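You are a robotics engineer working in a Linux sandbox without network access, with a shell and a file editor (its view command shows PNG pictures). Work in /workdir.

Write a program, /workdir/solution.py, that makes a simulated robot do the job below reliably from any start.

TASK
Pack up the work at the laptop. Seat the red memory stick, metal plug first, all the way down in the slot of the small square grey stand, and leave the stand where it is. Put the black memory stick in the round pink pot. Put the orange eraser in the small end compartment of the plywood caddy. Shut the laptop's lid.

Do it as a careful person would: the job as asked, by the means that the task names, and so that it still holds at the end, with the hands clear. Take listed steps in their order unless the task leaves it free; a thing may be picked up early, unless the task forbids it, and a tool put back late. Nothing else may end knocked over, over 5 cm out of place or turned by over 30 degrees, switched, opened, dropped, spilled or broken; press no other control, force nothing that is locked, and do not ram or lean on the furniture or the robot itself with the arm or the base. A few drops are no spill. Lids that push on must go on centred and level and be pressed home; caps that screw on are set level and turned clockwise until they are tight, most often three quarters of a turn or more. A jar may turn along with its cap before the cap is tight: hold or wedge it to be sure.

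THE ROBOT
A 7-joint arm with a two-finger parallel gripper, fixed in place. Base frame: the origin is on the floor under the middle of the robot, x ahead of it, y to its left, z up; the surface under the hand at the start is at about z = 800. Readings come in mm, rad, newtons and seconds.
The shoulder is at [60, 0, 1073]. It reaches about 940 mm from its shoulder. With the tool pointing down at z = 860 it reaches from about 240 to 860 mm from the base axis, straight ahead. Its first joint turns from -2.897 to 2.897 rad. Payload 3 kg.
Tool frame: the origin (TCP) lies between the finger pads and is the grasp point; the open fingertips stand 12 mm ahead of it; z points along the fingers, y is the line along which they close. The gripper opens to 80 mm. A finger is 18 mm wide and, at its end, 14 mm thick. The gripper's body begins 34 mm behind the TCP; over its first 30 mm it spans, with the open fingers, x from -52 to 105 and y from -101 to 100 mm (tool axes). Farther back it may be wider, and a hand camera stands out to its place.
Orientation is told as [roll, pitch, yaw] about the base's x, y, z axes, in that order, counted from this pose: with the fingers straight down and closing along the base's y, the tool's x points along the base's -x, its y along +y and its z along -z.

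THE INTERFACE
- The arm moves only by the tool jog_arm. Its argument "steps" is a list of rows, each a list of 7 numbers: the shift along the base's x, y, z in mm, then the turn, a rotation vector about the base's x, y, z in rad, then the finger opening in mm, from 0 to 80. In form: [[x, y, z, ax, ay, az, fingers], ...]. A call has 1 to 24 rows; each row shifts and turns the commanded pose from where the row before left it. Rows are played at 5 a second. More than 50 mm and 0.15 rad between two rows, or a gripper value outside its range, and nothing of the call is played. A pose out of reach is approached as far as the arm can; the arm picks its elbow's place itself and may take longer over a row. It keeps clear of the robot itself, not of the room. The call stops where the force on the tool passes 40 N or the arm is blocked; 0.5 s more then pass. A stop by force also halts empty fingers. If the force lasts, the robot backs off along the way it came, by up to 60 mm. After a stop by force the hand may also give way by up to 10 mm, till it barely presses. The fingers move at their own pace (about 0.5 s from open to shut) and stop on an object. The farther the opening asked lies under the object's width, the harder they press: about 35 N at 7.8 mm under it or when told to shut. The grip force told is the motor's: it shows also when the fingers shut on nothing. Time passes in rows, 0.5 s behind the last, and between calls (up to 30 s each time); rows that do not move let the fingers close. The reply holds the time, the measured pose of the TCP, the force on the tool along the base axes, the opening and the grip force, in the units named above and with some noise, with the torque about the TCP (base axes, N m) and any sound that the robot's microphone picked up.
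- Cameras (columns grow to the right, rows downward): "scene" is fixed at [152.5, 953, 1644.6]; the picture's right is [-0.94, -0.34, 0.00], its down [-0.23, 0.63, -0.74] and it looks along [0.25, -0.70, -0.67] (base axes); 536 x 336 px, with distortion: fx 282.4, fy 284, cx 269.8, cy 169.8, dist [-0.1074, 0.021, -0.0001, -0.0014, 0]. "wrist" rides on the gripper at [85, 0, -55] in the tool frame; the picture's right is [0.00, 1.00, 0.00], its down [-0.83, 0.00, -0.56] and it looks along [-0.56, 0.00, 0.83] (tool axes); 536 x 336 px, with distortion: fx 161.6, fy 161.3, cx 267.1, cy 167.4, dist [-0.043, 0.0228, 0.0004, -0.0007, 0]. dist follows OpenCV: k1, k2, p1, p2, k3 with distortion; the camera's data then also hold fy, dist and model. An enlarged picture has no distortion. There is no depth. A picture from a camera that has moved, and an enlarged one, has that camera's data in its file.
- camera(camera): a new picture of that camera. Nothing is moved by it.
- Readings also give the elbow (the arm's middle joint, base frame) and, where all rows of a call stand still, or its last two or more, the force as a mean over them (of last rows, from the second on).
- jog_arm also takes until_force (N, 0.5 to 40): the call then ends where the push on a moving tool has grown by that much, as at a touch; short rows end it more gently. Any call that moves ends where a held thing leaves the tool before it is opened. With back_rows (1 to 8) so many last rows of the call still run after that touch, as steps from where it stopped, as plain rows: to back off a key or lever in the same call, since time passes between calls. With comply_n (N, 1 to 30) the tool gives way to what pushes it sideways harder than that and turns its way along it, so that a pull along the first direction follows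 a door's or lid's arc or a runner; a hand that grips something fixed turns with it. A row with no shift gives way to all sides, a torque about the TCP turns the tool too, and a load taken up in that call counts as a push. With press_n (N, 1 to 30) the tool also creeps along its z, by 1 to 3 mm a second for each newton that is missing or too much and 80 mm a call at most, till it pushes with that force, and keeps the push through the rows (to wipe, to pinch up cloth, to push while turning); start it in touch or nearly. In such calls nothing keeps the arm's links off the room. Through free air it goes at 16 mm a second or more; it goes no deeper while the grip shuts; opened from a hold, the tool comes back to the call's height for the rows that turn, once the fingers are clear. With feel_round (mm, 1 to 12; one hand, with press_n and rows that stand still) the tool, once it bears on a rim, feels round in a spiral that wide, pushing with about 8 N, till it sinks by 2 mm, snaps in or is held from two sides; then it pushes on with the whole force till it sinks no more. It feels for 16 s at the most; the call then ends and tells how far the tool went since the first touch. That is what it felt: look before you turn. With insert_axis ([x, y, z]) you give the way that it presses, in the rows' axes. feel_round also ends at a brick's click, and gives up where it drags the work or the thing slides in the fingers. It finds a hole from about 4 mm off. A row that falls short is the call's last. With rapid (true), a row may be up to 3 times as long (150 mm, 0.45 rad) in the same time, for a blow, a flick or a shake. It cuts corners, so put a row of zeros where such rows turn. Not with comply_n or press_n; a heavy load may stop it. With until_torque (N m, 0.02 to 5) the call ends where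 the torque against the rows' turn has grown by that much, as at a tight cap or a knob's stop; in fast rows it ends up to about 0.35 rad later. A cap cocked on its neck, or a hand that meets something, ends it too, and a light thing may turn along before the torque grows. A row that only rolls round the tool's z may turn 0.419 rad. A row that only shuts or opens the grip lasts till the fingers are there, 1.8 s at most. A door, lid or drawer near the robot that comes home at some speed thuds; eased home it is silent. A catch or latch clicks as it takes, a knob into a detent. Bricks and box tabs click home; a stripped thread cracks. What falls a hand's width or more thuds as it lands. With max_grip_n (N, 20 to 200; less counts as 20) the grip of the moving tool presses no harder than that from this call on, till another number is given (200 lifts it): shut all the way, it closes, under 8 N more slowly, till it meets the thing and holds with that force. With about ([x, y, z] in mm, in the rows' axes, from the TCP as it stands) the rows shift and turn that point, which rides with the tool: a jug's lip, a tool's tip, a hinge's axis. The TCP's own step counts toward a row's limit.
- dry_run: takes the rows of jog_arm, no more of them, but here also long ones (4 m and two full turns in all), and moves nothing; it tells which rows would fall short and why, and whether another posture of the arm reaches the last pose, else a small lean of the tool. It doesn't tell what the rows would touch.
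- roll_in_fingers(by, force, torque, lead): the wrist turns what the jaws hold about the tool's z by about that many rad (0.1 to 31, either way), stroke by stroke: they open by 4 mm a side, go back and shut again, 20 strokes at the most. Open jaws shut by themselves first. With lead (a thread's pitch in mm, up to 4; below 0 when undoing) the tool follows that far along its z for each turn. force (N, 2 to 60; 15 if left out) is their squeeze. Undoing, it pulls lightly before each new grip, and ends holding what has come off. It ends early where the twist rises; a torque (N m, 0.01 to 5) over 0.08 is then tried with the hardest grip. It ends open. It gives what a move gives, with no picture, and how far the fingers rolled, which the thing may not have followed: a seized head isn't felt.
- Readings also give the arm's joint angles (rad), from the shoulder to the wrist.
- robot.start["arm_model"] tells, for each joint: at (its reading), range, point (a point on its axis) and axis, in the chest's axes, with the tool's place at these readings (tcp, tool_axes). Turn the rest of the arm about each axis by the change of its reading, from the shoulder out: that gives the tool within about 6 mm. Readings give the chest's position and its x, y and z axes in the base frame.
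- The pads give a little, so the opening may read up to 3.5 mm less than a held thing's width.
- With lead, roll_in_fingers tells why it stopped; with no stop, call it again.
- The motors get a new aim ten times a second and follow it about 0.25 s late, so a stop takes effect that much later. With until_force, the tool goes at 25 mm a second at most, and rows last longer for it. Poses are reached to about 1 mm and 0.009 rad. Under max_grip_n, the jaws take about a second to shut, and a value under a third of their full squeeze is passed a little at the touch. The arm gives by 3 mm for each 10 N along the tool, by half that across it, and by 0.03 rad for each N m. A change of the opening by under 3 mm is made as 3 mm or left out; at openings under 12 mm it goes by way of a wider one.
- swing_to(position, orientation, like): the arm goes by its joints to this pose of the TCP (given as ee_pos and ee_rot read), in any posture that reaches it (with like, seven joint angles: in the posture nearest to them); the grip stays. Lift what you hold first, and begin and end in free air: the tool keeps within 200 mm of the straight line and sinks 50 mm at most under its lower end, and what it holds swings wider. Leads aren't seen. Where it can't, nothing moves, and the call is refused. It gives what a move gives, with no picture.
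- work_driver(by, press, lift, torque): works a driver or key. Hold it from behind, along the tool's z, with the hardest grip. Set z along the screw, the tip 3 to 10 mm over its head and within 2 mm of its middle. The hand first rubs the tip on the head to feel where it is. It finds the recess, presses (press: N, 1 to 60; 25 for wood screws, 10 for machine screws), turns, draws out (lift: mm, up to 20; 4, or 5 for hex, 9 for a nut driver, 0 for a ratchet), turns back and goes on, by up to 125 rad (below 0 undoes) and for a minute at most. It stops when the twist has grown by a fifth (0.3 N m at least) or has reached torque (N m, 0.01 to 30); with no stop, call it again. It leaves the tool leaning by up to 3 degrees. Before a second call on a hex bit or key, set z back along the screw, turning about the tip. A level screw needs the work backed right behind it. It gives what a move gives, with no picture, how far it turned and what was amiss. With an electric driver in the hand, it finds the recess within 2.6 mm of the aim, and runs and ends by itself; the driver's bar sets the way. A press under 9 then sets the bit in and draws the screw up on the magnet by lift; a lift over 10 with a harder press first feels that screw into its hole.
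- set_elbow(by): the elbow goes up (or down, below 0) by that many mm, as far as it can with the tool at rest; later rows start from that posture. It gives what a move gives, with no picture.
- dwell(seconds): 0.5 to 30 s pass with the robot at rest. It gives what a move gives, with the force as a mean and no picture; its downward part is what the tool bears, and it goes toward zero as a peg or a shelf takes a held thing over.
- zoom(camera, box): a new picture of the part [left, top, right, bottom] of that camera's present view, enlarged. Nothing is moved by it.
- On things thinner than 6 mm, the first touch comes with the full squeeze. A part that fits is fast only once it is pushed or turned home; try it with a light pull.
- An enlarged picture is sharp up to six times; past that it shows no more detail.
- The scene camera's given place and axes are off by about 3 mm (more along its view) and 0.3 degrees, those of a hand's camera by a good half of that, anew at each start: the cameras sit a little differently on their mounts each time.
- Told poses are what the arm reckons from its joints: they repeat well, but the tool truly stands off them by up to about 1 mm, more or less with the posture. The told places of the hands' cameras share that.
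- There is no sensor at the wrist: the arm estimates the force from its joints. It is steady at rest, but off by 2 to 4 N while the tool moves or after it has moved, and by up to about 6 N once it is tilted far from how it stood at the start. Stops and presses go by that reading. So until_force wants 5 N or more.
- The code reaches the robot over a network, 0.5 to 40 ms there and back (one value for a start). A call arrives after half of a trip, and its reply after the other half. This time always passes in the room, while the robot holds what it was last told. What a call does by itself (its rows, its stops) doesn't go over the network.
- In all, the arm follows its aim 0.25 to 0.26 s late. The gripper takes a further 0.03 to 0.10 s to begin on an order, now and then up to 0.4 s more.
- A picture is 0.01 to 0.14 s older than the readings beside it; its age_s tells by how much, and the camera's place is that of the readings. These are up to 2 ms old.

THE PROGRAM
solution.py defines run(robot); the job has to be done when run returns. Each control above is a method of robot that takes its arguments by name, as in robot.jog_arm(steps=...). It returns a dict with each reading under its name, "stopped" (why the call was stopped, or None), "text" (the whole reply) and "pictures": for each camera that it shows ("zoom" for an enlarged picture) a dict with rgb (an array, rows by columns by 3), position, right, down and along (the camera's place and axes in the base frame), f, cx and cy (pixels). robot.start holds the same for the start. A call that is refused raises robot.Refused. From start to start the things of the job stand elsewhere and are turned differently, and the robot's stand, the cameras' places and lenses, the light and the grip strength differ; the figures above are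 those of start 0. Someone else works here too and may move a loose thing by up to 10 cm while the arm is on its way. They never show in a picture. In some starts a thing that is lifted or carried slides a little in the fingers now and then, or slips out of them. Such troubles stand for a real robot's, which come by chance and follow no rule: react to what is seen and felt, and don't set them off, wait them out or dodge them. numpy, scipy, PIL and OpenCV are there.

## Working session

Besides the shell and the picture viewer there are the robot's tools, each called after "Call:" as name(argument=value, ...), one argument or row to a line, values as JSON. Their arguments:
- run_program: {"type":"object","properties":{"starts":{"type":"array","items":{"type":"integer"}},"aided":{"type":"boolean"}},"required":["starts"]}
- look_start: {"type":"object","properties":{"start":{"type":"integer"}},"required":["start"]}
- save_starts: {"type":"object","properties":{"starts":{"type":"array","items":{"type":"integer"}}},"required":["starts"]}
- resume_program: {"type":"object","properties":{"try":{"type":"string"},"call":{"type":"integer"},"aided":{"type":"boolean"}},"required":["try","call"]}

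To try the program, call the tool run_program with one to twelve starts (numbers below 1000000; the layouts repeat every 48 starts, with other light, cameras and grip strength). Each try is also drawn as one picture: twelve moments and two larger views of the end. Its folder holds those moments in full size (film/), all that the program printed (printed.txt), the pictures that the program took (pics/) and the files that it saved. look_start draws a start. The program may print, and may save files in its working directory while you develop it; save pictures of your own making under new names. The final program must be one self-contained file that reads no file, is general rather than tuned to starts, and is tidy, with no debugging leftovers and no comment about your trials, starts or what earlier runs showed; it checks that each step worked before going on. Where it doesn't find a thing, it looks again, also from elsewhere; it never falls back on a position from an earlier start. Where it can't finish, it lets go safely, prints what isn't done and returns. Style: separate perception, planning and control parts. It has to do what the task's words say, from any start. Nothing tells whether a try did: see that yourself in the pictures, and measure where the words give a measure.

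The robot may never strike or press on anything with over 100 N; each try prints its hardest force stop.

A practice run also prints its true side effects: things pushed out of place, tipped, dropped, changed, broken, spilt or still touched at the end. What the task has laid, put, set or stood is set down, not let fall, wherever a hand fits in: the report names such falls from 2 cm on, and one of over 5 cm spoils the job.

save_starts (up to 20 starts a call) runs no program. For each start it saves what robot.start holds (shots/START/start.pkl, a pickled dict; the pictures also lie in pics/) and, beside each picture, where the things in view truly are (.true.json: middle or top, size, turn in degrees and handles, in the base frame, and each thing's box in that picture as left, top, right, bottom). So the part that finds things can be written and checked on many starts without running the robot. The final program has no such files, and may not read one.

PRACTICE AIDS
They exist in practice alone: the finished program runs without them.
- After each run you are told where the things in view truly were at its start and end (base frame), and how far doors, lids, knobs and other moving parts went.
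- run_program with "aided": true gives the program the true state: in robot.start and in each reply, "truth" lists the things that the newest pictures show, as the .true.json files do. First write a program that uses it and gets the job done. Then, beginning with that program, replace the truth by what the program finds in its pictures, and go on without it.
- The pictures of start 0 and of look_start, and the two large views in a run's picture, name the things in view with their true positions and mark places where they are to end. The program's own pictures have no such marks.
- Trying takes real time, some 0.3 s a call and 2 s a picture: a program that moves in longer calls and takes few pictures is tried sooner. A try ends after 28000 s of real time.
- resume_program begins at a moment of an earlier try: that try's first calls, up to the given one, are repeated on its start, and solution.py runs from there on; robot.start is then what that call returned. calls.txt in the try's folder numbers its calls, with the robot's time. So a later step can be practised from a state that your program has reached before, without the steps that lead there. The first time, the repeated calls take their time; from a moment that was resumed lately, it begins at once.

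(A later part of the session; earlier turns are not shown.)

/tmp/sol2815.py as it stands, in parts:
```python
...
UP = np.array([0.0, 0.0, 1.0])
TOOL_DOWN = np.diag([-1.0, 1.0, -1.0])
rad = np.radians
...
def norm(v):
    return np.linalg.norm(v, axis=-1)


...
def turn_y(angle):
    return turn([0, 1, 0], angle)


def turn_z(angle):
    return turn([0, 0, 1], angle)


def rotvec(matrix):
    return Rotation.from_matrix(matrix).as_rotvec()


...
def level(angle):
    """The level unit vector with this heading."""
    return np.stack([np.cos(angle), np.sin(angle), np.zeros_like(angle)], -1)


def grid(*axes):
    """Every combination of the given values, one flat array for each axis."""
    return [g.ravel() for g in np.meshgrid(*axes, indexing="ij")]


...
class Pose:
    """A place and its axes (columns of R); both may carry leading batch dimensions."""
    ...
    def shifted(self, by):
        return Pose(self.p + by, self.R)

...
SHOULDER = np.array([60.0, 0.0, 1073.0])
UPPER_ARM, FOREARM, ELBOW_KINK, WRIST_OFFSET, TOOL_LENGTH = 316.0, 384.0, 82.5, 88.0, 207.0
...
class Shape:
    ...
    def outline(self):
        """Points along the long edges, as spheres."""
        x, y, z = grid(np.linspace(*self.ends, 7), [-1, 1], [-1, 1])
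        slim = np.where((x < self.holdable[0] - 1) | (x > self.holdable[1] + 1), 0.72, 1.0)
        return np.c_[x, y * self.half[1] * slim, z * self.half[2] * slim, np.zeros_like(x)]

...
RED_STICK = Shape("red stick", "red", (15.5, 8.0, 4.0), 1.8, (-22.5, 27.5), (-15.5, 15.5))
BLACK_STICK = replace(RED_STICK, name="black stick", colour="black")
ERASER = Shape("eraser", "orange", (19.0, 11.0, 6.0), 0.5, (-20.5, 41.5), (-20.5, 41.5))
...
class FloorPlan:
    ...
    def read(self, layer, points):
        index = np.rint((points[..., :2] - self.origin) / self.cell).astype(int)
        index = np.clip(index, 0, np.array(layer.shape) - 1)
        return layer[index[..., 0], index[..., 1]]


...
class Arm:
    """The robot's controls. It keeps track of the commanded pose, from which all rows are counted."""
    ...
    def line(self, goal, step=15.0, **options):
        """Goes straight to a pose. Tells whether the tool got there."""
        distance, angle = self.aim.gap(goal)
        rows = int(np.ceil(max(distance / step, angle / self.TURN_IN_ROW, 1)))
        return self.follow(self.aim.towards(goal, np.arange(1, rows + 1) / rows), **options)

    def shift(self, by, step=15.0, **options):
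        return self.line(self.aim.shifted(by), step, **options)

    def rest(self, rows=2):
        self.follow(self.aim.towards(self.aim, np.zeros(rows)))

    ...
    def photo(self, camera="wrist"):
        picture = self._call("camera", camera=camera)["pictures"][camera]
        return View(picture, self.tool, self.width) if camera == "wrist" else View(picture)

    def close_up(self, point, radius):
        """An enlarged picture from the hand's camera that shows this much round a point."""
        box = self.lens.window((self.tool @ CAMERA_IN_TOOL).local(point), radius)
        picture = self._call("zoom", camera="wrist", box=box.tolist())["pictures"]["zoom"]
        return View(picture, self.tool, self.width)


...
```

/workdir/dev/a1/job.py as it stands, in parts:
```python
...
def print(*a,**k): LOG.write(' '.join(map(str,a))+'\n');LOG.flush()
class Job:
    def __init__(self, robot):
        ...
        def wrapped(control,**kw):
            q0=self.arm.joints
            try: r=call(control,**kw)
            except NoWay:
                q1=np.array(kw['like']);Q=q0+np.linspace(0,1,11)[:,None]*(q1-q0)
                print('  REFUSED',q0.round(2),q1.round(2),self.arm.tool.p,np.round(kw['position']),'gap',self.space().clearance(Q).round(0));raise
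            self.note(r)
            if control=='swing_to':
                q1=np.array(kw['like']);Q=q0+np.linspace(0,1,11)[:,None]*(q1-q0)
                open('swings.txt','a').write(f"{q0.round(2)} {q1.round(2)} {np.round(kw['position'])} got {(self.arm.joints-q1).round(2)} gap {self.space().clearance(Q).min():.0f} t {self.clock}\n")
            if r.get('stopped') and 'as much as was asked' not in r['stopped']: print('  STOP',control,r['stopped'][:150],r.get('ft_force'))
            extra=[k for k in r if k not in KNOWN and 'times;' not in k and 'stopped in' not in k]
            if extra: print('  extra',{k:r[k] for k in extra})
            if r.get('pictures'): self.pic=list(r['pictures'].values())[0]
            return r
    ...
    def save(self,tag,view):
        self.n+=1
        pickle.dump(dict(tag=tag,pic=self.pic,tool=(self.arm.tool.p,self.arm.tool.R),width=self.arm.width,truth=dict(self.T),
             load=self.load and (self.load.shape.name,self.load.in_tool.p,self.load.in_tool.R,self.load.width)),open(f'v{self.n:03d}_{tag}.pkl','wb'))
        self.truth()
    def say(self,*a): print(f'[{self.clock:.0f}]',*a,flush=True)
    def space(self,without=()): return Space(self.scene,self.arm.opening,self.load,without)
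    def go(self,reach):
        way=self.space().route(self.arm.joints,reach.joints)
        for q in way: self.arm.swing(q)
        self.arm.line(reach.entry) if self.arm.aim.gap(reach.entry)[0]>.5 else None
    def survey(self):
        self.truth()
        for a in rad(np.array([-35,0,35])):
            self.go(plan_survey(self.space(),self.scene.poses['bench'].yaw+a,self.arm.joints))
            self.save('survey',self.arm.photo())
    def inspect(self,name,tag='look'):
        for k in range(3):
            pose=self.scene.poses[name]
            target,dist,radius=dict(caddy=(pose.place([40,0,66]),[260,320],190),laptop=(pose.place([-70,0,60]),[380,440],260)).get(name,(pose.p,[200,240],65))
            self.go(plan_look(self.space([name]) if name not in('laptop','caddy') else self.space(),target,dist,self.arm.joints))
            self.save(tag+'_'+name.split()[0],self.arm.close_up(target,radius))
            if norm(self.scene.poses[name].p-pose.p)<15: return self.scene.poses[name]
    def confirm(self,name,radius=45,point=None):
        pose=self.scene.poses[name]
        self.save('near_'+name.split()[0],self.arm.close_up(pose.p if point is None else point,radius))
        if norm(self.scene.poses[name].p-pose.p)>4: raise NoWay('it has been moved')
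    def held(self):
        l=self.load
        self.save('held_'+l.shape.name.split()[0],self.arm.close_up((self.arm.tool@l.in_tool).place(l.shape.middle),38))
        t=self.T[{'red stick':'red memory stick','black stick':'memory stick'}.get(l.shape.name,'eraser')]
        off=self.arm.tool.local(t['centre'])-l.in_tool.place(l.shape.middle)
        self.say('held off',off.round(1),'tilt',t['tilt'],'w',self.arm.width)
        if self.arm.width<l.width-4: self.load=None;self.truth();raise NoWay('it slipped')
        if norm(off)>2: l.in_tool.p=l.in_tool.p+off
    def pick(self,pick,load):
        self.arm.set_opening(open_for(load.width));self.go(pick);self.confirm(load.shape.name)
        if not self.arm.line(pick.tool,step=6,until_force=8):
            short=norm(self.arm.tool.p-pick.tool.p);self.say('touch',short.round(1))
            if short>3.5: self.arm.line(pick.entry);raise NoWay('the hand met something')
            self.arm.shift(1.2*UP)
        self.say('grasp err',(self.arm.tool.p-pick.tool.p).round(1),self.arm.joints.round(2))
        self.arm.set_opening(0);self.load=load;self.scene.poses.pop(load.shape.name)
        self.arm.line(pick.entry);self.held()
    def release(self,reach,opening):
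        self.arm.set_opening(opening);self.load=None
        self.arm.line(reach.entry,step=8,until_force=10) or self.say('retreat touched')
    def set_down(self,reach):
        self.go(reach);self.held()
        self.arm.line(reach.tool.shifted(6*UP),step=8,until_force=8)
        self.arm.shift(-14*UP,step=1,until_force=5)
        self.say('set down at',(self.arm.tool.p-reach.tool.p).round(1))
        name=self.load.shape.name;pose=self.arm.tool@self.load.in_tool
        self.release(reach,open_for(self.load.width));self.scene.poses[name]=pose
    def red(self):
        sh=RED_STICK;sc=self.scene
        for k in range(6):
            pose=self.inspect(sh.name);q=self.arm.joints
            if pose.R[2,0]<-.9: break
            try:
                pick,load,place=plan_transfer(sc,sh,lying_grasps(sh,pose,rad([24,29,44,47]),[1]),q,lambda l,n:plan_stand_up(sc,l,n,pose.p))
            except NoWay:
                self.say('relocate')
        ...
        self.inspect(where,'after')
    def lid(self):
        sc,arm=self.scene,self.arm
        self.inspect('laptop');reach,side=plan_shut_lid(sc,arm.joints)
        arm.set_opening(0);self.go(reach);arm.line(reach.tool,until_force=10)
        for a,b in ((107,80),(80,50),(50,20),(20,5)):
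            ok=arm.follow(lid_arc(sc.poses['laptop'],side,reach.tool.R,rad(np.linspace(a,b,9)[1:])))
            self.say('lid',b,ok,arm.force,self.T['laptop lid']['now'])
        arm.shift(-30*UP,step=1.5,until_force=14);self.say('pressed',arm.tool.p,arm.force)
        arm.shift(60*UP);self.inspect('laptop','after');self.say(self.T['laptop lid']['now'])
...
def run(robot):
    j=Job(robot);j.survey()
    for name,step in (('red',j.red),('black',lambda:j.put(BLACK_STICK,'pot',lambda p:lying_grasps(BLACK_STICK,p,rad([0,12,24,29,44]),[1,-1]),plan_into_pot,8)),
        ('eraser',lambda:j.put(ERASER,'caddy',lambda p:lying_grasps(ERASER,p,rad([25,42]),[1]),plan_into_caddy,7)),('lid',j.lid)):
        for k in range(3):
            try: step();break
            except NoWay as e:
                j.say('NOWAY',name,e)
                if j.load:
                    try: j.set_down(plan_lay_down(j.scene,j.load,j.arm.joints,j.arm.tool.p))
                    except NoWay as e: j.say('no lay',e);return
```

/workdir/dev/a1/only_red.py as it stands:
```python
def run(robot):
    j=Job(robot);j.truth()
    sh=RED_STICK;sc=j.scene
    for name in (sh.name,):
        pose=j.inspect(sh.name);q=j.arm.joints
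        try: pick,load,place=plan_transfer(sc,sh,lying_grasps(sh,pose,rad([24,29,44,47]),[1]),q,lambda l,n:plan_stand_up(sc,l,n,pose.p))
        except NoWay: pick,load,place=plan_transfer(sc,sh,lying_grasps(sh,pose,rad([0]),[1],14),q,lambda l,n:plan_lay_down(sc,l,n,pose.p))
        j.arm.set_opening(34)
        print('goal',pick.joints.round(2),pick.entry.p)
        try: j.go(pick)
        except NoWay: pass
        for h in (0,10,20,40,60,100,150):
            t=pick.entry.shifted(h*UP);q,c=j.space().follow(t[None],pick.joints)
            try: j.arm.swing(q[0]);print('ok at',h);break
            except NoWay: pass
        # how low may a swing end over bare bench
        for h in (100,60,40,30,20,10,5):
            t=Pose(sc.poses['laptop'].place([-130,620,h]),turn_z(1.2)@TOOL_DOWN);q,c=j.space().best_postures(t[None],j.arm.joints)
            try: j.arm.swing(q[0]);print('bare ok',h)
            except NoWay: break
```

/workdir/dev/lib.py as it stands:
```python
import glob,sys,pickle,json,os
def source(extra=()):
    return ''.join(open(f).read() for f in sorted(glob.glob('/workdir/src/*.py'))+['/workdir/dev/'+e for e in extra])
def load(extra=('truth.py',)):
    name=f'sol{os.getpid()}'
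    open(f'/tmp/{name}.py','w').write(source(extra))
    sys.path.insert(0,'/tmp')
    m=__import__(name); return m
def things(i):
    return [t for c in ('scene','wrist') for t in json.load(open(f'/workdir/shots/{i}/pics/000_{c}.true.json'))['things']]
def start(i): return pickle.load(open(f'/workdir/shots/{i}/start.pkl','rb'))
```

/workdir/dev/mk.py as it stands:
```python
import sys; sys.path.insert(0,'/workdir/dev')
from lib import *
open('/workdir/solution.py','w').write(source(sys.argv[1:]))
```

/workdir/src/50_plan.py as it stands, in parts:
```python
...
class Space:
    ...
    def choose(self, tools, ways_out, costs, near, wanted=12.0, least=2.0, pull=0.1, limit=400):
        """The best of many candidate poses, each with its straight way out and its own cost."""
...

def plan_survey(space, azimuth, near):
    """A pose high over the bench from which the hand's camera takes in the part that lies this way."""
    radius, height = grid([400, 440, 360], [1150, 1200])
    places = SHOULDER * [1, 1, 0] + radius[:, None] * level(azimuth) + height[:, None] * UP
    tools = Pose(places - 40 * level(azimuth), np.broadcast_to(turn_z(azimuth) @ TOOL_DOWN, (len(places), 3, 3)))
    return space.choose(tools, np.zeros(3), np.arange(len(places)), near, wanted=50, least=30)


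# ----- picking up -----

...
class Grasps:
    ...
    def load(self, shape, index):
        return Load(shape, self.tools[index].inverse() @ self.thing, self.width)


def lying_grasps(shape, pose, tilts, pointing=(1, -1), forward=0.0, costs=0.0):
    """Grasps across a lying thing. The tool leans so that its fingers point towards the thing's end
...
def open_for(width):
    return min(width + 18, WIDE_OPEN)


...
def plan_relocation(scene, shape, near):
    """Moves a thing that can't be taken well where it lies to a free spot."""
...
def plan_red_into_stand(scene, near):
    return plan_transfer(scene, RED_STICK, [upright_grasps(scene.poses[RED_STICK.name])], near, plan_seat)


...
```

View /workdir/view/a.png

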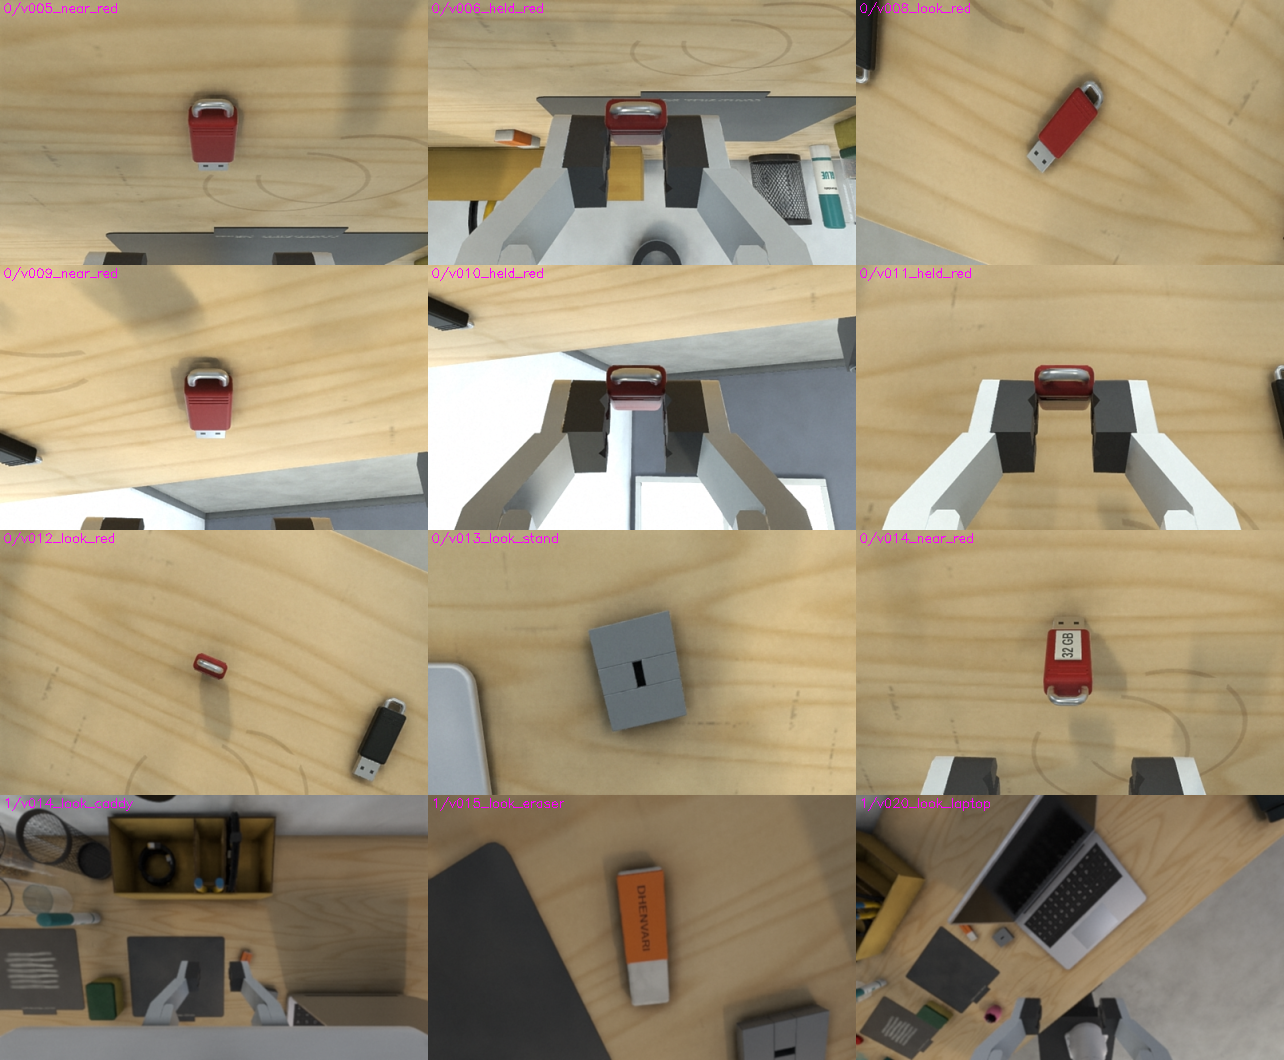

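```bash
cd /workdir && python3 - <<'EOF'
s=open('src/50_plan.py').read()
a=s.index('def plan_survey');b=s.index('# ----- picking up')
s=s[:a]+'''def plan_survey(space, azimuth, near, pitch=0.0):
    """A pose high over the bench from which the hand's camera takes in the part that lies this way;
    with a pitch, the wall behind it."""
    radius, height = grid([360, 400, 320], [1150, 1200])
    R = turn_z(azimuth) @ turn_y(-pitch) @ TOOL_DOWN
    places = SHOULDER * [1, 1, 0] + radius[:, None] * level(azimuth) + height[:, None] * UP
    tools = Pose(places + TOOL_LENGTH * (R[:, 2] + UP), np.broadcast_to(R, (len(places), 3, 3)))
    return space.choose(tools, np.zeros(3), np.arange(len(places)), near, wanted=50, least=30)


'''+s[b:]
open('src/50_plan.py','w').write(s)
s=open('dev/a1/job.py').read()
s=s.replace('''        for a in rad(np.array([-35,0,35])):
            self.go(plan_survey(self.space(),self.scene.poses['bench'].yaw+a,self.arm.joints))
            self.save('survey',self.arm.photo())
''','''        for a,p in rad(np.array([(-30,0),(5,0),(40,0),(10,45)])):
            self.go(plan_survey(self.space(),self.scene.poses['bench'].yaw+a,self.arm.joints,p))
            self.save('wall' if p else 'survey',self.arm.photo())
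''')
a=s.index('    def red(self):');b=s.index('    def lid(self):')
s=s[:a]+'''    def plan(self,sh,plan,limit):
        for k in range(2):
            self.inspect(sh.name)
            if sh is RED_STICK and self.scene.poses[sh.name].R[2,0]<-.9: return None
            try:
                tr=plan(self.scene,self.arm.joints)
                if tr.cost<limit or k: return tr
            except NoWay:
                if k: raise
            self.say('relocate',sh.name)
            tr=plan_relocation(self.scene,sh,self.arm.joints);self.pick(tr.pick,tr.load);self.set_down(tr.place)
    def red(self):
        sh=RED_STICK;sc=self.scene
        for k in range(4):
            tr=self.plan(sh,plan_red_upright,22)
            if tr is None: break
            self.pick(tr.pick,tr.load);self.set_down(tr.place)
        self.inspect('stand')
        tr=plan_red_into_stand(sc,self.arm.joints);place=tr.place
        self.pick(tr.pick,tr.load);self.go(place);self.held();self.confirm('stand')
        arm=self.arm;fix=np.zeros(3)
        def off(): return (np.array(self.T['red memory stick']['centre'])-self.T['memory stick stand']['centre'])
        arm.line(place.tool.shifted(16*UP),step=8)
        for d in [(0,0),(0,0),(0,.6),(0,-.6),(.6,0),(-.6,0),(.6,.6),(-.6,.6),(.6,-.6),(-.6,-.6),(0,1.2),(0,-1.2),(1.2,0),(-1.2,0)]:
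            self.save('hover',arm.close_up(sc.poses['stand'].p,36))
            goal=arm.tool.p+sc.poses['stand'].R@np.r_[d,0]-off()
            for k in range(6):
                e=(goal-arm.tool.p)*[1,1,0]
                if norm(e)<.2: break
                arm.shift(.8*e)
            arm.shift(-9*UP,step=1,until_force=6)
            z=arm.tool.p[2]-place.tool.p[2]
            self.save('touch',arm.close_up(sc.poses['stand'].p,36))
            self.say('try',d,'err',e.round(1),k,'z',z.round(1),arm.force,'true',sc.poses['stand'].R.T@off().round(2),self.T['red memory stick']['tilt'],self.T['red memory stick']['yaw'],self.T['memory stick stand']['yaw'])
            if off()[2]<8+25-1.2: break
            arm.shift(3*UP)
        for f in (12,22,32,39):
            arm.shift(-14*UP,step=1,until_force=f);z=(arm.tool.p-place.tool.p).round(1);F=arm.force
            self.save('push',arm.close_up(sc.poses['stand'].p,36));self.say('push',f,z,F,off())
        self.release(place,open_for(16));self.save('seated',arm.close_up(sc.poses['stand'].p+15*UP,45))
        self.say('seated',self.T['red memory stick'],self.T['memory stick stand']['centre'])
        self.inspect('stand','after')
    def put(self,sh,where,plan,replan,extra,limit):
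        sc=self.scene
        self.inspect(where);tr=self.plan(sh,plan,limit);load,place=tr.load,tr.place
        th=place.tool@load.in_tool
        self.say('plan',sh.name,'gap',round(place.clearance,1),'mid',th.place(sh.middle).round(0),'low',th.place(sh.outline()[:,:3])[:,2].min().round(0),'tilt',np.degrees(np.arccos(-place.tool.R[2,2])).round(0),'pick tilt',np.degrees(np.arccos(-tr.pick.tool.R[2,2])).round(0))
        before=load.in_tool.p.copy()
        self.pick(tr.pick,load);self.go(place);self.held()
        if norm(load.in_tool.p-before)>2:
            place=replan(sc,load,self.arm.joints);self.go(place)
        self.confirm(where,*((60,sc.poses[where].p+45*UP) if where=='pot' else (110,sc.poses[where].place([115,0,66]))))
        if not self.arm.line(place.tool,step=6,until_force=8): self.say('touch',(self.arm.tool.p-place.tool.p).round(1),self.arm.force)
        self.say('place err',(self.arm.tool.p-place.tool.p).round(1),self.arm.joints.round(2))
        self.release(place,load.width+extra)
        self.inspect(where,'after')
'''+s[b:]
s=s.replace("j.put(BLACK_STICK,'pot',lambda p:lying_grasps(BLACK_STICK,p,rad([0,12,24,29,44]),[1,-1]),plan_into_pot,8)","j.put(BLACK_STICK,'pot',plan_black_into_pot,plan_into_pot,8,22)")
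s=s.replace("j.put(ERASER,'caddy',lambda p:lying_grasps(ERASER,p,rad([25,42]),[1]),plan_into_caddy,7)","j.put(ERASER,'caddy',plan_eraser_into_caddy,plan_into_caddy,7,20)")
s=s.replace("j.arm.joints,j.arm.tool.p)","j.arm.joints)")
s=s.replace("self.say('held off',off.round(1),'tilt',t['tilt'],'w',self.arm.width)","self.say('held off',off.round(1),'tilt',t['tilt'],'w',self.arm.width) if norm(off)>1.5 else None")
s=s.replace("        self.say('grasp err',(self.arm.tool.p-pick.tool.p).round(1),self.arm.joints.round(2))\n","")
s=s.replace("            self.say('lid',b,ok,arm.force,self.T['laptop lid']['now'])\n","            if not ok: self.say('lid',b,ok,arm.force,self.T['laptop lid']['now'])\n")
open('dev/a1/job.py','w').write(s)
EOF
python3 dev/mk.py truth.py a1/job.py; python3 -c "
import pickle;d=pickle.load(open('runs/010_start0/v019_touch.pkl','rb'));print(d['truth']['red memory stick'],d['truth']['memory stick stand'])"
```

```text
{'name': 'red memory stick', 'centre': [351.0, 156.0, 841.0], 'size': [16.0, 8.0, 50.0], 'yaw': -168.0, 'tilt': 0, 'foot_top_z': [816.0, 866.0]} {'name': 'memory stick stand', 'centre': [351.0, 156.0, 808.0], 'size': [50.0, 40.0, 16.0], 'yaw': 12.0, 'tilt': 0, 'foot_top_z': [800.0, 816.0]}
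```

Call:
run_program(
  starts=[3,5,7,12],
  aided=true,
)

```text
start 3: the program ran to its end; ended at 236 s after 176 calls; force stops 0; side effects: none; picture: runs/013_start3/film.png
truly, at the start (base frame, mm): red memory stick middle [273.0, 216.0, 804.0], turned -45.0 degrees; memory stick stand middle [350.0, 23.0, 808.0], turned 117.0 degrees; memory stick middle [174.0, 287.0, 804.0], turned -45.0 degrees; printed pot middle [84.0, 339.0, 822.0], turned 49.0 degrees; eraser middle [607.0, 444.0, 806.0], turned -52.0 degrees; plywood caddy middle [653.0, 583.0, 833.0], turned -45.0 degrees; laptop lid middle [720.0, 103.0, 919.0], turned to 100.0 degrees (shut 0.0, open 125.0); clean print sheet middle [419.0, 427.0, 801.0], turned -45.0 degrees; sponge middle [268.0, 523.0, 816.0]; pliers handle middle [626.0, 529.0, 876.0], turned to 0.0 degrees (shut 0.0, open 28.0); small pliers middle [642.0, 514.0, 860.0], turned -45.0 degrees; glue stick middle [396.0, 679.0, 848.0], turned -45.0 degrees
truly, at the end (base frame, mm): red memory stick middle [351.0, 24.0, 830.0], turned -63.0 degrees; memory stick stand middle [350.0, 24.0, 808.0], turned 117.0 degrees; memory stick middle [83.0, 328.0, 829.0], turned 4.0 degrees; printed pot middle [84.0, 337.0, 822.0], turned 48.0 degrees; eraser middle [728.0, 496.0, 810.0], turned -90.0 degrees; plywood caddy middle [653.0, 583.0, 833.0], turned -45.0 degrees; laptop lid middle [630.0, 13.0, 813.0], turned to -0.0 degrees (shut 0.0, open 125.0)
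truly, parts that move: laptop lid turns from 0 (shut) to 125 (open) degrees: 100 at the start, -0 to 100 on the way, -0 at the end; pliers handle turns from 0 (shut) to 28 (open) degrees: 0 at the start, 0 to 0 on the way, 0 at the end

start 5: the program ran to its end; ended at 271 s after 257 calls; force stops 0; side effects: none; picture: runs/013_start5/film.png
truly, at the start (base frame, mm): red memory stick middle [308.0, 181.0, 804.0], turned -45.0 degrees; memory stick stand middle [328.0, 315.0, 808.0], turned -138.0 degrees; memory stick middle [209.0, 252.0, 804.0], turned -45.0 degrees; printed pot middle [151.0, 492.0, 822.0], turned -121.0 degrees; eraser middle [547.0, 175.0, 806.0], turned 82.0 degrees; plywood caddy middle [688.0, 547.0, 833.0], turned -45.0 degrees; laptop lid middle [755.0, 67.0, 919.0], turned to 100.0 degrees (shut 0.0, open 125.0); clean print sheet middle [455.0, 391.0, 801.0], turned -45.0 degrees; sponge middle [304.0, 488.0, 816.0]
truly, at the end (base frame, mm): red memory stick middle [373.0, 289.0, 805.0], turned -62.0 degrees; memory stick stand middle [331.0, 317.0, 808.0], turned -137.0 degrees; memory stick middle [141.0, 492.0, 829.0], turned -118.0 degrees; printed pot middle [151.0, 492.0, 822.0], turned -121.0 degrees; eraser middle [776.0, 473.0, 822.0], turned 104.0 degrees; plywood caddy middle [688.0, 547.0, 833.0], turned -45.0 degrees; laptop lid middle [652.0, -36.0, 813.0], turned to -0.0 degrees (shut 0.0, open 125.0); laptop middle [652.0, -36.0, 805.0], turned -45.0 degrees
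truly, parts that move: laptop lid turns from 0 (shut) to 125 (open) degrees: 100 at the start, -0 to 100 on the way, -0 at the end; pliers handle turns from 0 (shut) to 28 (open) degrees: 0 at the start, 0 to 0 on the way, 0 at the end; spray cleaner trigger turns from 0 (shut) to 20 (open) degrees: -0 at the start, -0 to -0 on the way, -0 at the end

start 7: the program ran to its end; ended at 229 s after 166 calls; force stops 1, the hardest at 40 N; side effects: none; picture: runs/013_start7/film.png
truly, at the start (base frame, mm): red memory stick middle [238.0, 322.0, 804.0], turned -45.0 degrees; memory stick stand middle [259.0, 202.0, 808.0], turned 163.0 degrees; memory stick middle [139.0, 393.0, 804.0], turned -45.0 degrees; printed pot middle [35.0, 629.0, 822.0], turned 161.0 degrees; eraser middle [613.0, 462.0, 806.0], turned -75.0 degrees; plywood caddy middle [618.0, 688.0, 833.0], turned -45.0 degrees; laptop lid middle [684.0, 209.0, 919.0], turned to 100.0 degrees (shut 0.0, open 125.0); laptop middle [595.0, 119.0, 805.0], turned -45.0 degrees
truly, at the end (base frame, mm): red memory stick middle [259.0, 203.0, 830.0], turned -17.0 degrees; memory stick stand middle [259.0, 203.0, 808.0], turned 163.0 degrees; memory stick middle [23.0, 624.0, 829.0], turned -94.0 degrees; printed pot middle [32.0, 628.0, 822.0], turned 162.0 degrees; eraser middle [707.0, 614.0, 810.0], turned -98.0 degrees; plywood caddy middle [618.0, 688.0, 833.0], turned -45.0 degrees; laptop lid middle [594.0, 119.0, 813.0], turned to -0.0 degrees (shut 0.0, open 125.0); laptop middle [594.0, 119.0, 805.0], turned -45.0 degrees
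truly, parts that move: laptop lid turns from 0 (shut) to 125 (open) degrees: 100 at the start, -0 to 100 on the way, -0 at the end; pliers handle turns from 0 (shut) to 28 (open) degrees: 0 at the start, 0 to 0 on the way, 0 at the end; spray cleaner trigger turns from 0 (shut) to 20 (open) degrees: -0 at the start, -0 to -0 on the way, -0 at the end

start 12: the program ran to its end; ended at 230 s after 208 calls; force stops 0; side effects: none; picture: runs/013_start12/film.png
truly, at the start (base frame, mm): red memory stick middle [238.0, 393.0, 804.0], turned -45.0 degrees; memory stick stand middle [315.0, 186.0, 808.0], turned 59.0 degrees; memory stick middle [139.0, 464.0, 804.0], turned -45.0 degrees; printed pot middle [255.0, 508.0, 822.0], turned 44.0 degrees; eraser middle [524.0, 501.0, 806.0], turned 88.0 degrees; plywood caddy middle [601.0, 690.0, 833.0], turned 146.0 degrees; laptop lid middle [684.0, 279.0, 919.0], turned to 100.0 degrees (shut 0.0, open 125.0); laptop middle [595.0, 189.0, 805.0], turned -45.0 degrees
truly, at the end (base frame, mm): red memory stick middle [317.0, 188.0, 830.0], turned -121.0 degrees; memory stick stand middle [316.0, 188.0, 808.0], turned 59.0 degrees; memory stick middle [245.0, 513.0, 827.0], turned -118.0 degrees; printed pot middle [252.0, 509.0, 822.0], turned 43.0 degrees; plywood caddy middle [601.0, 690.0, 833.0], turned 146.0 degrees; laptop lid middle [592.0, 187.0, 813.0], turned to -0.0 degrees (shut 0.0, open 125.0)
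truly, parts that move: laptop lid turns from 0 (shut) to 125 (open) degrees: 100 at the start, -0 to 100 on the way, -0 at the end; pliers handle turns from 0 (shut) to 28 (open) degrees: 0 at the start, 0 to 0 on the way, 0 at the end
```

```bash
cd /workdir && for i in 3 5 7 12; do echo == $i; grep -v "^\[.*\] seated" runs/013_start$i/log.txt | cut -c1-170; done
```

```text
== 3
  extra {'taken': ''}
  extra {'taken': ''}
  extra {'taken': ''}
  extra {'taken': ''}
[11] relocate red stick
[26] set down at [ 0.4  0.4 -0.7]
[52] set down at [-0.4  0.1 -0.1]
[75] try (0, 0) err [-0.1 -0.1 -0. ] 1 z 9.6 [-0.1  0.3  2.2] true [-0.89100652  0.4539905  31.        ] 0 -63.0 117.0
[77] push 12 [0.2 0.3 6.2] [-0.8  0.4  2.7] [ 0.  0. 27.]
  extra {'heard': 'snap'}
[80] push 22 [-0.2  0.3  0.9] [-0.8  0.2  1.9] [ 0. -1. 22.]
[83] push 32 [-0.   0.2  1. ] [-0.7  0.2  0.8] [ 0.  0. 22.]
[86] push 39 [ 1.4  0.6 -3.3] [-5.  -0.7 32.4] [ 1.  0. 22.]
[97] relocate black stick
[113] set down at [ 0.2 -0.2  0.1]
[118] plan black stick gap 14.0 mid [ 84. 338. 841.] low 815.0 tilt 80.0 pick tilt 0.0
[134] place err [ 0.1 -0.2  0.3] [ 1.54  0.68 -0.01  1.92 -0.04  1.94 -0.03]
[151] relocate eraser
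[173] set down at [-0.1  0.1  0.1]
[181] plan eraser gap 8.8 mid [720. 492. 838.] low 806.0 tilt 31.0 pick tilt 42.0
[201] place err [-0.3 -0.4 -0. ] [ 0.5   1.09  0.09  0.96  0.53  0.97 -1.68]
[231] pressed [566.  -50.4 827.3] [-1.1 -0.1  1.1]
[236] -0.0
== 5
  extra {'taken': ''}
  extra {'taken': ''}
  extra {'taken': ''}
  extra {'taken': ''}
[38] set down at [-0.   0.2  0.9]
[63] try (0, 0) err [ 1.  -0.3 -0. ] 5 z 12.5 [-0.2  0.1  2.9] true [ 0.  0. 33.] 1 -138.0 -138.0
[66] try (0, 0) err [ 0.  0. -0.] 0 z 12.4 [0.5 0.2 1.2] true [-0.04935534  1.41335206 33.        ] 1 -138.0 -137.0
[73] try (0, 0.6) err [-0.9 -0.2 -0. ] 5 z 12.3 [-1.2 -2.5  7.1] true [-0.04935534  1.41335206 33.        ] 1 -138.0 -137.0
[80] try (0, -0.6) err [-0.3 -0.3 -0. ] 5 z 12.6 [-0.3 -0.1  0.7] true [ 0.04935534 -1.41335206 33.        ] 1 -138.0 -137.0
[87] try (0.6, 0) err [-0.2  1.  -0. ] 5 z 12.4 [1.1 0.2 3. ] true [ 0.68199836  0.7313537  33.        ] 1 -138.0 -137.0
[93] try (-0.6, 0) err [ 0.1 -0.7 -0. ] 5 z 12.3 [-0.5  0.3  1.7] true [-1.41335206 -0.04935534 33.        ] 1 -138.0 -137.0
[97] try (0.6, 0.6) err [ 0.1 -0.  -0. ] 2 z 12.3 [1.1 0.2 0.4] true [ 0.  0. 33.] 1 -138.0 -138.0
[101] try (-0.6, 0.6) err [-0.2  0.1 -0. ] 2 z 12.6 [ 0.1 -0.2  1.5] true [-1.48628965  1.33826121 33.        ] 1 -138.0 -138.0
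[108] try (0.6, -0.6) err [ 0.1 -0.4 -0. ] 5 z 12.3 [-0.3  1.   0.5] true [ 0.66913061  0.74314483 33.        ] 1 -138.0 -138.0
[115] try (-0.6, -0.6) err [ 0.7 -0.6 -0. ] 5 z 12.5 [ 1.4 -0.3  1.9] true [-0.66913061 -0.74314483 33.        ] 1 -138.0 -138.0
[122] try (0, 1.2) err [-1.4 -0.7 -0. ] 5 z 12.3 [ 0.4 -0.2  1.8] true [-0.07401422  1.41227543 33.        ] 1 -138.0 -138.0
[129] try (0, -1.2) err [-0.1  0.3 -0. ] 5 z 12.5 [ 0.7 -0.7  2.4] true [ 0.07401422 -1.41227543 33.        ] 1 -138.0 -138.0
[135] try (1.2, 0) err [ 0.1 -0.5 -0. ] 5 z 12.2 [ 1.2 -0.2  0.6] true [ 0.66913061  0.74314483 33.        ] 1 -138.0 -138.0
[142] try (-1.2, 0) err [ 0.2  0.1 -0. ] 5 z 12.3 [-1.  -0.3  1.4] true [-2.15542026  0.59511639 33.        ] 1 -138.0 -138.0
[145] push 12 [ 1.5  2.7 12.5] [0.3 0.2 2.7] [ 1.  1. 33.]
[148] push 22 [ 1.9  3.  12.4] [-1.4 -0.8  4.7] [ 1.  2. 33.]
[151] push 32 [2.2 3.2 9.8] [-0.5 -0.5  4.9] [ 1.  1. 33.]
[154] push 39 [3.4 4.2 7.3] [-3.7 -3.  32.9] [ 1.  2. 33.]
[166] plan black stick gap 14.0 mid [150. 493. 841.] low 815.0 tilt 80.0 pick tilt 0.0
[192] place err [-0.1  0.1 -0. ] [0.85 0.39 0.21 2.53 2.03 1.22 0.17]
[209] plan eraser gap 8.9 mid [763. 461. 838.] low 806.0 tilt 34.0 pick tilt 42.0
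[234] place err [-0.2 -0.3  0.7] [ 0.43  1.1   0.12  0.98  0.57  0.86 -1.72]
  MOVED laptop [665.0, -23.0, 805.0]->[658.0, -30.0, 810.0] t=254.8 tcp=[ 727.9   42.7 1022.3]
  MOVED laptop [658.0, -30.0, 810.0]->[652.0, -36.0, 805.0] t=256.9 tcp=[659.3 -28.3 986.5]
[266] pressed [602.5 -85.8 827.5] [0.5 0.2 1.9]
[271] -0.0
== 7
  extra {'taken': ''}
  extra {'taken': ''}
  extra {'taken': ''}
  extra {'taken': ''}
[36] set down at [-0.1  0.7  0.4]
[66] try (0, 0) err [ 0.  0. -0.] 0 z 8.8 [ 0.9 -1.1  4.9] true [ 0.  0. 30.] 0 -17.0 163.0
[68] push 12 [0.5 0.7 5.9] [-0.3  0.2  4.8] [ 1.  0. 27.]
  extra {'heard': 'snap'}
[71] push 22 [0.6 0.7 1. ] [ 0.   0.3 -0.4] [ 1.  0. 22.]
[74] push 32 [0.3 0.3 1. ] [ 0.9  0.5 -2. ] [ 0.  0. 22.]
  STOP jog_arm stopped in row 12: the force on the tool passed its limit at 40 N (the readings are from after the stop); the commanded pose is now the measured one [0.2, 
  extra {'stops so far': '1, the hardest at 40 N'}
[77] push 39 [0.4 0.5 0.9] [ 0.2 -0.5 -1.6] [ 0.  0. 22.]
  extra {'stops so far': '1, the hardest at 40 N'}
  extra {'stops so far': '1, the hardest at 40 N'}
  extra {'stops so far': '1, the hardest at 40 N'}
  extra {'stops so far': '1, the hardest at 40 N'}
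  extra {'stops so far': '1, the hardest at 40 N'}
  extra {'stops so far': '1, the hardest at 40 N'}
  extra {'stops so far': '1, the hardest at 40 N'}
  extra {'stops so far': '1, the hardest at 40 N'}
  extra {'stops so far': '1, the hardest at 40 N'}
  extra {'stops so far': '1, the hardest at 40 N'}
  extra {'stops so far': '1, the hardest at 40 N'}
[99] plan black stick gap 14.0 mid [ 34. 630. 841.] low 815.0 tilt 80.0 pick tilt 0.0
  extra {'stops so far': '1, the hardest at 40 N'}
  extra {'stops so far': '1, the hardest at 40 N'}
  extra {'stops so far': '1, the hardest at 40 N'}
  extra {'stops so far': '1, the hardest at 40 N'}
  STOP jog_arm stopped in row 3: the held thing left the tool; the commanded pose is now the measured one [0.8, 1.2, -0.5]
  extra {'stops so far': '1, the hardest at 40 N'}
[108] held off [-3.7  0.5 45.4] tilt 90 w 0.0
[108] NOWAY black it slipped
  extra {'stops so far': '1, the hardest at 40 N'}
  extra {'stops so far': '1, the hardest at 40 N'}
  extra {'stops so far': '1, the hardest at 40 N'}
  extra {'stops so far': '1, the hardest at 40 N'}
[115] plan black stick gap 14.0 mid [ 34. 630. 841.] low 815.0 tilt 80.0 pick tilt 0.0
  extra {'stops so far': '1, the hardest at 40 N'}
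  extra {'stops so far': '1, the hardest at 40 N'}
  extra {'stops so far': '1, the hardest at 40 N'}
  extra {'stops so far': '1, the hardest at 40 N'}
  extra {'stops so far': '1, the hardest at 40 N'}
  extra {'stops so far': '1, the hardest at 40 N'}
  extra {'stops so far': '1, the hardest at 40 N'}
  extra {'stops so far': '1, the hardest at 40 N'}
  extra {'stops so far': '1, the hardest at 40 N'}
  extra {'stops so far': '1, the hardest at 40 N'}
[132] place err [ 0.5 -0.2 -0.1] [ 1.43  0.66 -0.12  2.    1.78  1.34  0.5 ]
  extra {'stops so far': '1, the hardest at 40 N'}
  extra {'stops so far': '1, the hardest at 40 N'}
  extra {'stops so far': '1, the hardest at 40 N'}
  extra {'stops so far': '1, the hardest at 40 N'}
  extra {'stops so far': '1, the hardest at 40 N'}
  extra {'stops so far': '1, the hardest at 40 N'}
  extra {'stops so far': '1, the hardest at 40 N'}
[146] relocate eraser
  extra {'stops so far': '1, the hardest at 40 N'}
  extra {'stops so far': '1, the hardest at 40 N'}
  extra {'stops so far': '1, the hardest at 40 N'}
  extra {'stops so far': '1, the hardest at 40 N'}
  extra {'stops so far': '1, the hardest at 40 N'}
  extra {'stops so far': '1, the hardest at 40 N'}
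  extra {'stops so far': '1, the hardest at 40 N'}
  extra {'stops so far': '1, the hardest at 40 N'}
  extra {'stops so far': '1, the hardest at 40 N'}
[162] held off [ 0.7 -0.   4. ] tilt 1 w 20.9
  extra {'stops so far': '1, the hardest at 40 N'}
  extra {'stops so far': '1, the hardest at 40 N'}
[167] set down at [-0.1  0.1  4.2]
  extra {'stops so far': '1, the hardest at 40 N'}
  extra {'stops so far': '1, the hardest at 40 N'}
  extra {'stops so far': '1, the hardest at 40 N'}
[172] plan eraser gap 7.3 mid [691. 599. 838.] low 805.0 tilt 35.0 pick tilt 42.0
  extra {'stops so far': '1, the hardest at 40 N'}
  extra {'stops so far': '1, the hardest at 40 N'}
  extra {'stops so far': '1, the hardest at 40 N'}
  extra {'stops so far': '1, the hardest at 40 N'}
  extra {'stops so far': '1, the hardest at 40 N'}
  extra {'stops so far': '1, the hardest at 40 N'}
  extra {'stops so far': '1, the hardest at 40 N'}
  extra {'stops so far': '1, the hardest at 40 N'}
[190] place err [-0.6  0.2  0.4] [ 0.68  1.17  0.05  0.89  0.59  0.72 -1.46]
  extra {'stops so far': '1, the hardest at 40 N'}
  extra {'stops so far': '1, the hardest at 40 N'}
  extra {'stops so far': '1, the hardest at 40 N'}
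  extra {'stops so far': '1, the hardest at 40 N'}
  extra {'stops so far': '1, the hardest at 40 N'}
  extra {'stops so far': '1, the hardest at 40 N'}
  extra {'stops so far': '1, the hardest at 40 N'}
  extra {'stops so far': '1, the hardest at 40 N'}
  extra {'stops so far': '1, the hardest at 40 N'}
  extra {'stops so far': '1, the hardest at 40 N'}
  extra {'stops so far': '1, the hardest at 40 N'}
  extra {'stops so far': '1, the hardest at 40 N'}
  extra {'stops so far': '1, the hardest at 40 N'}
  extra {'stops so far': '1, the hardest at 40 N'}
  extra {'stops so far': '1, the hardest at 40 N'}
  extra {'stops so far': '1, the hardest at 40 N'}
[224] pressed [531.7  55.1 827.5] [-0.7  2.1  1.6]
  extra {'stops so far': '1, the hardest at 40 N'}
  extra {'stops so far': '1, the hardest at 40 N'}
  extra {'stops so far': '1, the hardest at 40 N'}
[229] -0.0
== 12
  extra {'taken': ''}
  extra {'taken': ''}
  extra {'taken': ''}
  extra {'taken': ''}
[35] set down at [-0.1  0.1  0. ]
[60] try (0, 0) err [ 0.   0.1 -0. ] 5 z 12.2 [-5.3 -4.3  9.5] true [ 0.  0. 33.] 0 -121.0 59.0
[62] try (0, 0) err [ 0.  0. -0.] 0 z 12.3 [-1.4 -2.2  2.2] true [ 0.51503807 -0.8571673  33.        ] 0 -121.0 59.0
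[69] try (0, 0.6) err [ 0.2 -0.3 -0. ] 5 z 12.1 [-1.8 -3.8  6.9] true [ 0.8571673   0.51503807 33.        ] 0 -121.0 59.0
[76] try (0, -0.6) err [-0.1 -0.3 -0. ] 5 z 12.1 [-2.9 -1.9  1.1] true [ 0.  0. 33.] 0 -121.0 59.0
[82] try (0.6, 0) err [-0.2  0.8 -0. ] 5 z 12.0 [-1.5 -2.5  1.4] true [ 1.37220538 -0.34212923 33.        ] 0 -121.0 59.0
[87] try (-0.6, 0) err [-0.1  0.1 -0. ] 4 z 12.0 [-1.1 -0.5  2.8] true [ 0.  0. 33.] 1 -121.0 59.0
[94] try (0.6, 0.6) err [ 0.3  0.4 -0. ] 5 z 12.0 [-2.2 -1.7  1.7] true [-0.8571673  -0.51503807 33.        ] 1 -121.0 59.0
[97] try (-0.6, 0.6) err [-0.1  0.1 -0. ] 1 z 12.0 [-2.5 -1.4  1. ] true [-0.51503807  0.8571673  33.        ] 1 -121.0 59.0
[104] try (0.6, -0.6) err [ 0.1  0.2 -0. ] 5 z 9.6 [-2.7 -1.3  3.6] true [ 0.  0. 31.] 1 -121.0 59.0
[107] push 12 [1.3 2.  5.6] [-1.4 -1.3  3. ] [ 1.  0. 27.]
  extra {'heard': 'snap'}
[110] push 22 [0.7 2.  0.9] [-1.5 -0.2  2.1] [ 0.  1. 22.]
[112] push 32 [1.  2.2 0.8] [-1.   0.3  1.8] [ 1.  0. 22.]
[115] push 39 [1.  2.2 0.7] [-1.1 -2.   2.6] [ 1.  0. 22.]
[128] plan black stick gap 14.0 mid [254. 508. 841.] low 815.0 tilt 80.0 pick tilt 0.0
[147] place err [-0.7  0.1 -0.1] [0.86 0.88 0.01 1.57 0.89 1.84 0.54]
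[164] plan eraser gap 5.4 mid [496. 741. 838.] low 806.0 tilt 37.0 pick tilt 25.0
[188] place err [-0.2 -0.4 -0.8] [ 1.15  1.18 -0.09  0.87 -0.63  0.79  1.54]
[225] pressed [531.3 126.  827.4] [-1.6 -2.3  3.5]
[230] -0.0
```

View /workdir/runs/013_start3/film.png

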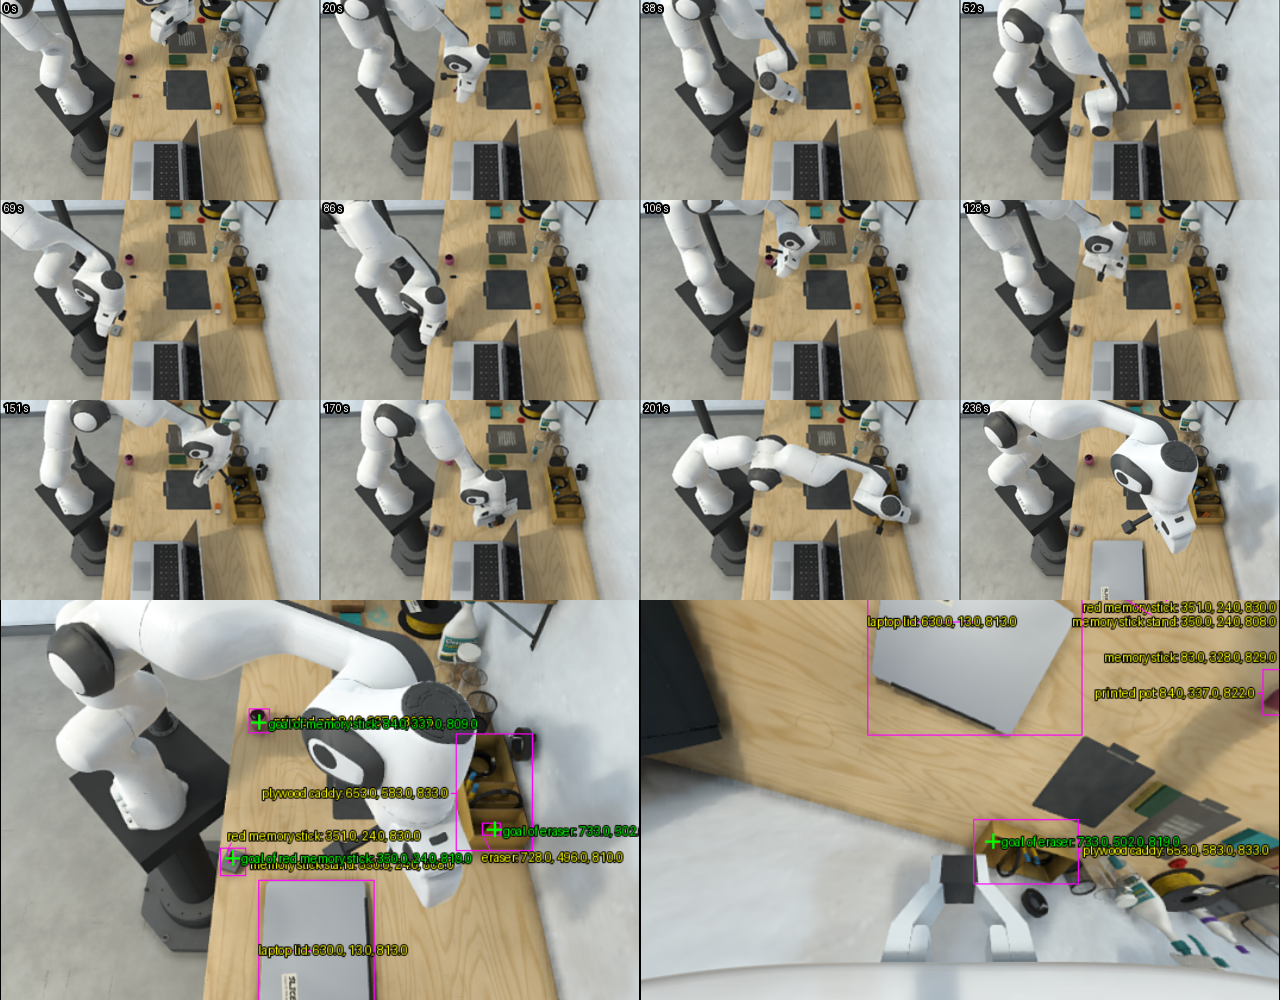

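```bash
cd /workdir && sed -i "s/extra=\[k for k in r if k not in KNOWN and/extra=[k for k in r if k not in KNOWN+('taken','stops so far') and/" dev/a1/job.py && sed -n '40,56p' runs/013_start5/calls.txt | cut -c1-150; grep -n "swing\|zoom" runs/013_start5/calls.txt | tail -8 | cut -c1-100; cat > dev/a1/probe.py <<'EOF'
LOG=open('log.txt','w')
def P(*a): LOG.write(' '.join(map(str,a))+'\n');LOG.flush()
def run(robot):
    robot.start.setdefault('pictures',{})['wrist']=robot.camera(camera='wrist')['pictures']['wrist']
    arm=Arm(robot);arm.opening=0
    arm.shift(6*UP);base=arm.aim
    def err(): return (arm.tool.p-arm.aim.p).round(1).tolist(),np.degrees(rotvec(arm.tool.R@arm.aim.R.T)).round(1).tolist()
    P(arm.joints)
    for ax in (0,1):
        out=[]
        for k in range(10):
            arm.shift(.3*np.eye(3)[ax]*(1 if k<6 else -1));out.append(err()[0])
        P('steps',ax,out)
    for k in range(4):
        robot.dwell(seconds=1);arm.rest(2);P('rest',err())
    for h,step in((12,4),(12,1),(4,1)):
        for d in ((0,0),(0,0),(.5,0),(.5,.5),(0,0)):
            arm.line(base.shifted(np.r_[d,h]));arm.line(base.shifted(np.r_[d,0]),step=step);P('down',h,step,d,err())
EOF
python3 dev/mk.py a1/probe.py
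```

```text
40 50.8 s jog_arm
41 52.1 s jog_arm
42 53.2 s jog_arm
43 53.3 s zoom
44 54.4 s swing_to
45 55.4 s swing_to
46 55.5 s zoom
47 55.5 s zoom
48 57.0 s jog_arm
49 57.1 s zoom
50 57.8 s jog_arm
51 58.6 s jog_arm
52 59.3 s jog_arm
53 60.0 s jog_arm
54 60.8 s jog_arm
55 61.5 s jog_arm
56 63.3 s jog_arm
242:242 244.1 s zoom
244:244 248.3 s swing_to
245:245 250.1 s swing_to
253:253 268.6 s swing_to
254:254 270.3 s swing_to
255:255 270.3 s zoom
256:256 271.3 s swing_to
257:257 271.4 s zoom
```

Call:
resume_program(
  try="013_start5",
  call=48,
  aided=true,
)

```text
start 5: the program ran to its end; ended at 121 s after 60 calls; force stops 0; side effects: usb spare is still touched; picture: runs/014_start5/film.png
truly, at the start (base frame, mm): red memory stick middle [308.0, 181.0, 804.0], turned -45.0 degrees; memory stick stand middle [328.0, 315.0, 808.0], turned -138.0 degrees; memory stick middle [209.0, 252.0, 804.0], turned -45.0 degrees; printed pot middle [151.0, 492.0, 822.0], turned -121.0 degrees; eraser middle [547.0, 175.0, 806.0], turned 82.0 degrees; plywood caddy middle [688.0, 547.0, 833.0], turned -45.0 degrees; laptop lid middle [755.0, 67.0, 919.0], turned to 100.0 degrees (shut 0.0, open 125.0); clean print sheet middle [455.0, 391.0, 801.0], turned -45.0 degrees; sponge middle [304.0, 488.0, 816.0]
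truly, at the end (base frame, mm): red memory stick middle [329.0, 314.0, 850.0], turned -138.0 degrees; memory stick stand middle [328.0, 315.0, 808.0], turned -138.0 degrees; memory stick middle [209.0, 252.0, 804.0], turned -45.0 degrees; eraser middle [547.0, 175.0, 806.0], turned 82.0 degrees; plywood caddy middle [688.0, 547.0, 833.0], turned -45.0 degrees; laptop lid middle [755.0, 67.0, 919.0], turned to 100.0 degrees (shut 0.0, open 125.0); clean print sheet middle [455.0, 391.0, 801.0], turned -45.0 degrees; sponge middle [304.0, 488.0, 816.0]; glue stick middle [431.0, 643.0, 848.0], turned -45.0 degrees; pliers handle middle [661.0, 494.0, 876.0], turned to 0.0 degrees (shut 0.0, open 28.0); used print sheet middle [207.0, 667.0, 801.0], turned -45.0 degrees; small pliers middle [677.0, 478.0, 860.0], turned -45.0 degrees; short coiled lead middle [626.0, 609.0, 811.0], turned -45.0 degrees; beaker of water middle [400.0, 732.0, 847.0], turned -45.0 degrees; short coiled lead middle [633.0, 608.0, 826.0], turned 25.0 degrees; coiled usb lead middle [738.0, 498.0, 866.0], turned 46.0 degrees
truly, parts that move: laptop lid turns from 0 (shut) to 125 (open) degrees: 100 at the start, 100 to 100 on the way, 100 at the end; pliers handle turns from 0 (shut) to 28 (open) degrees: 0 at the start, 0 to 0 on the way, 0 at the end
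```

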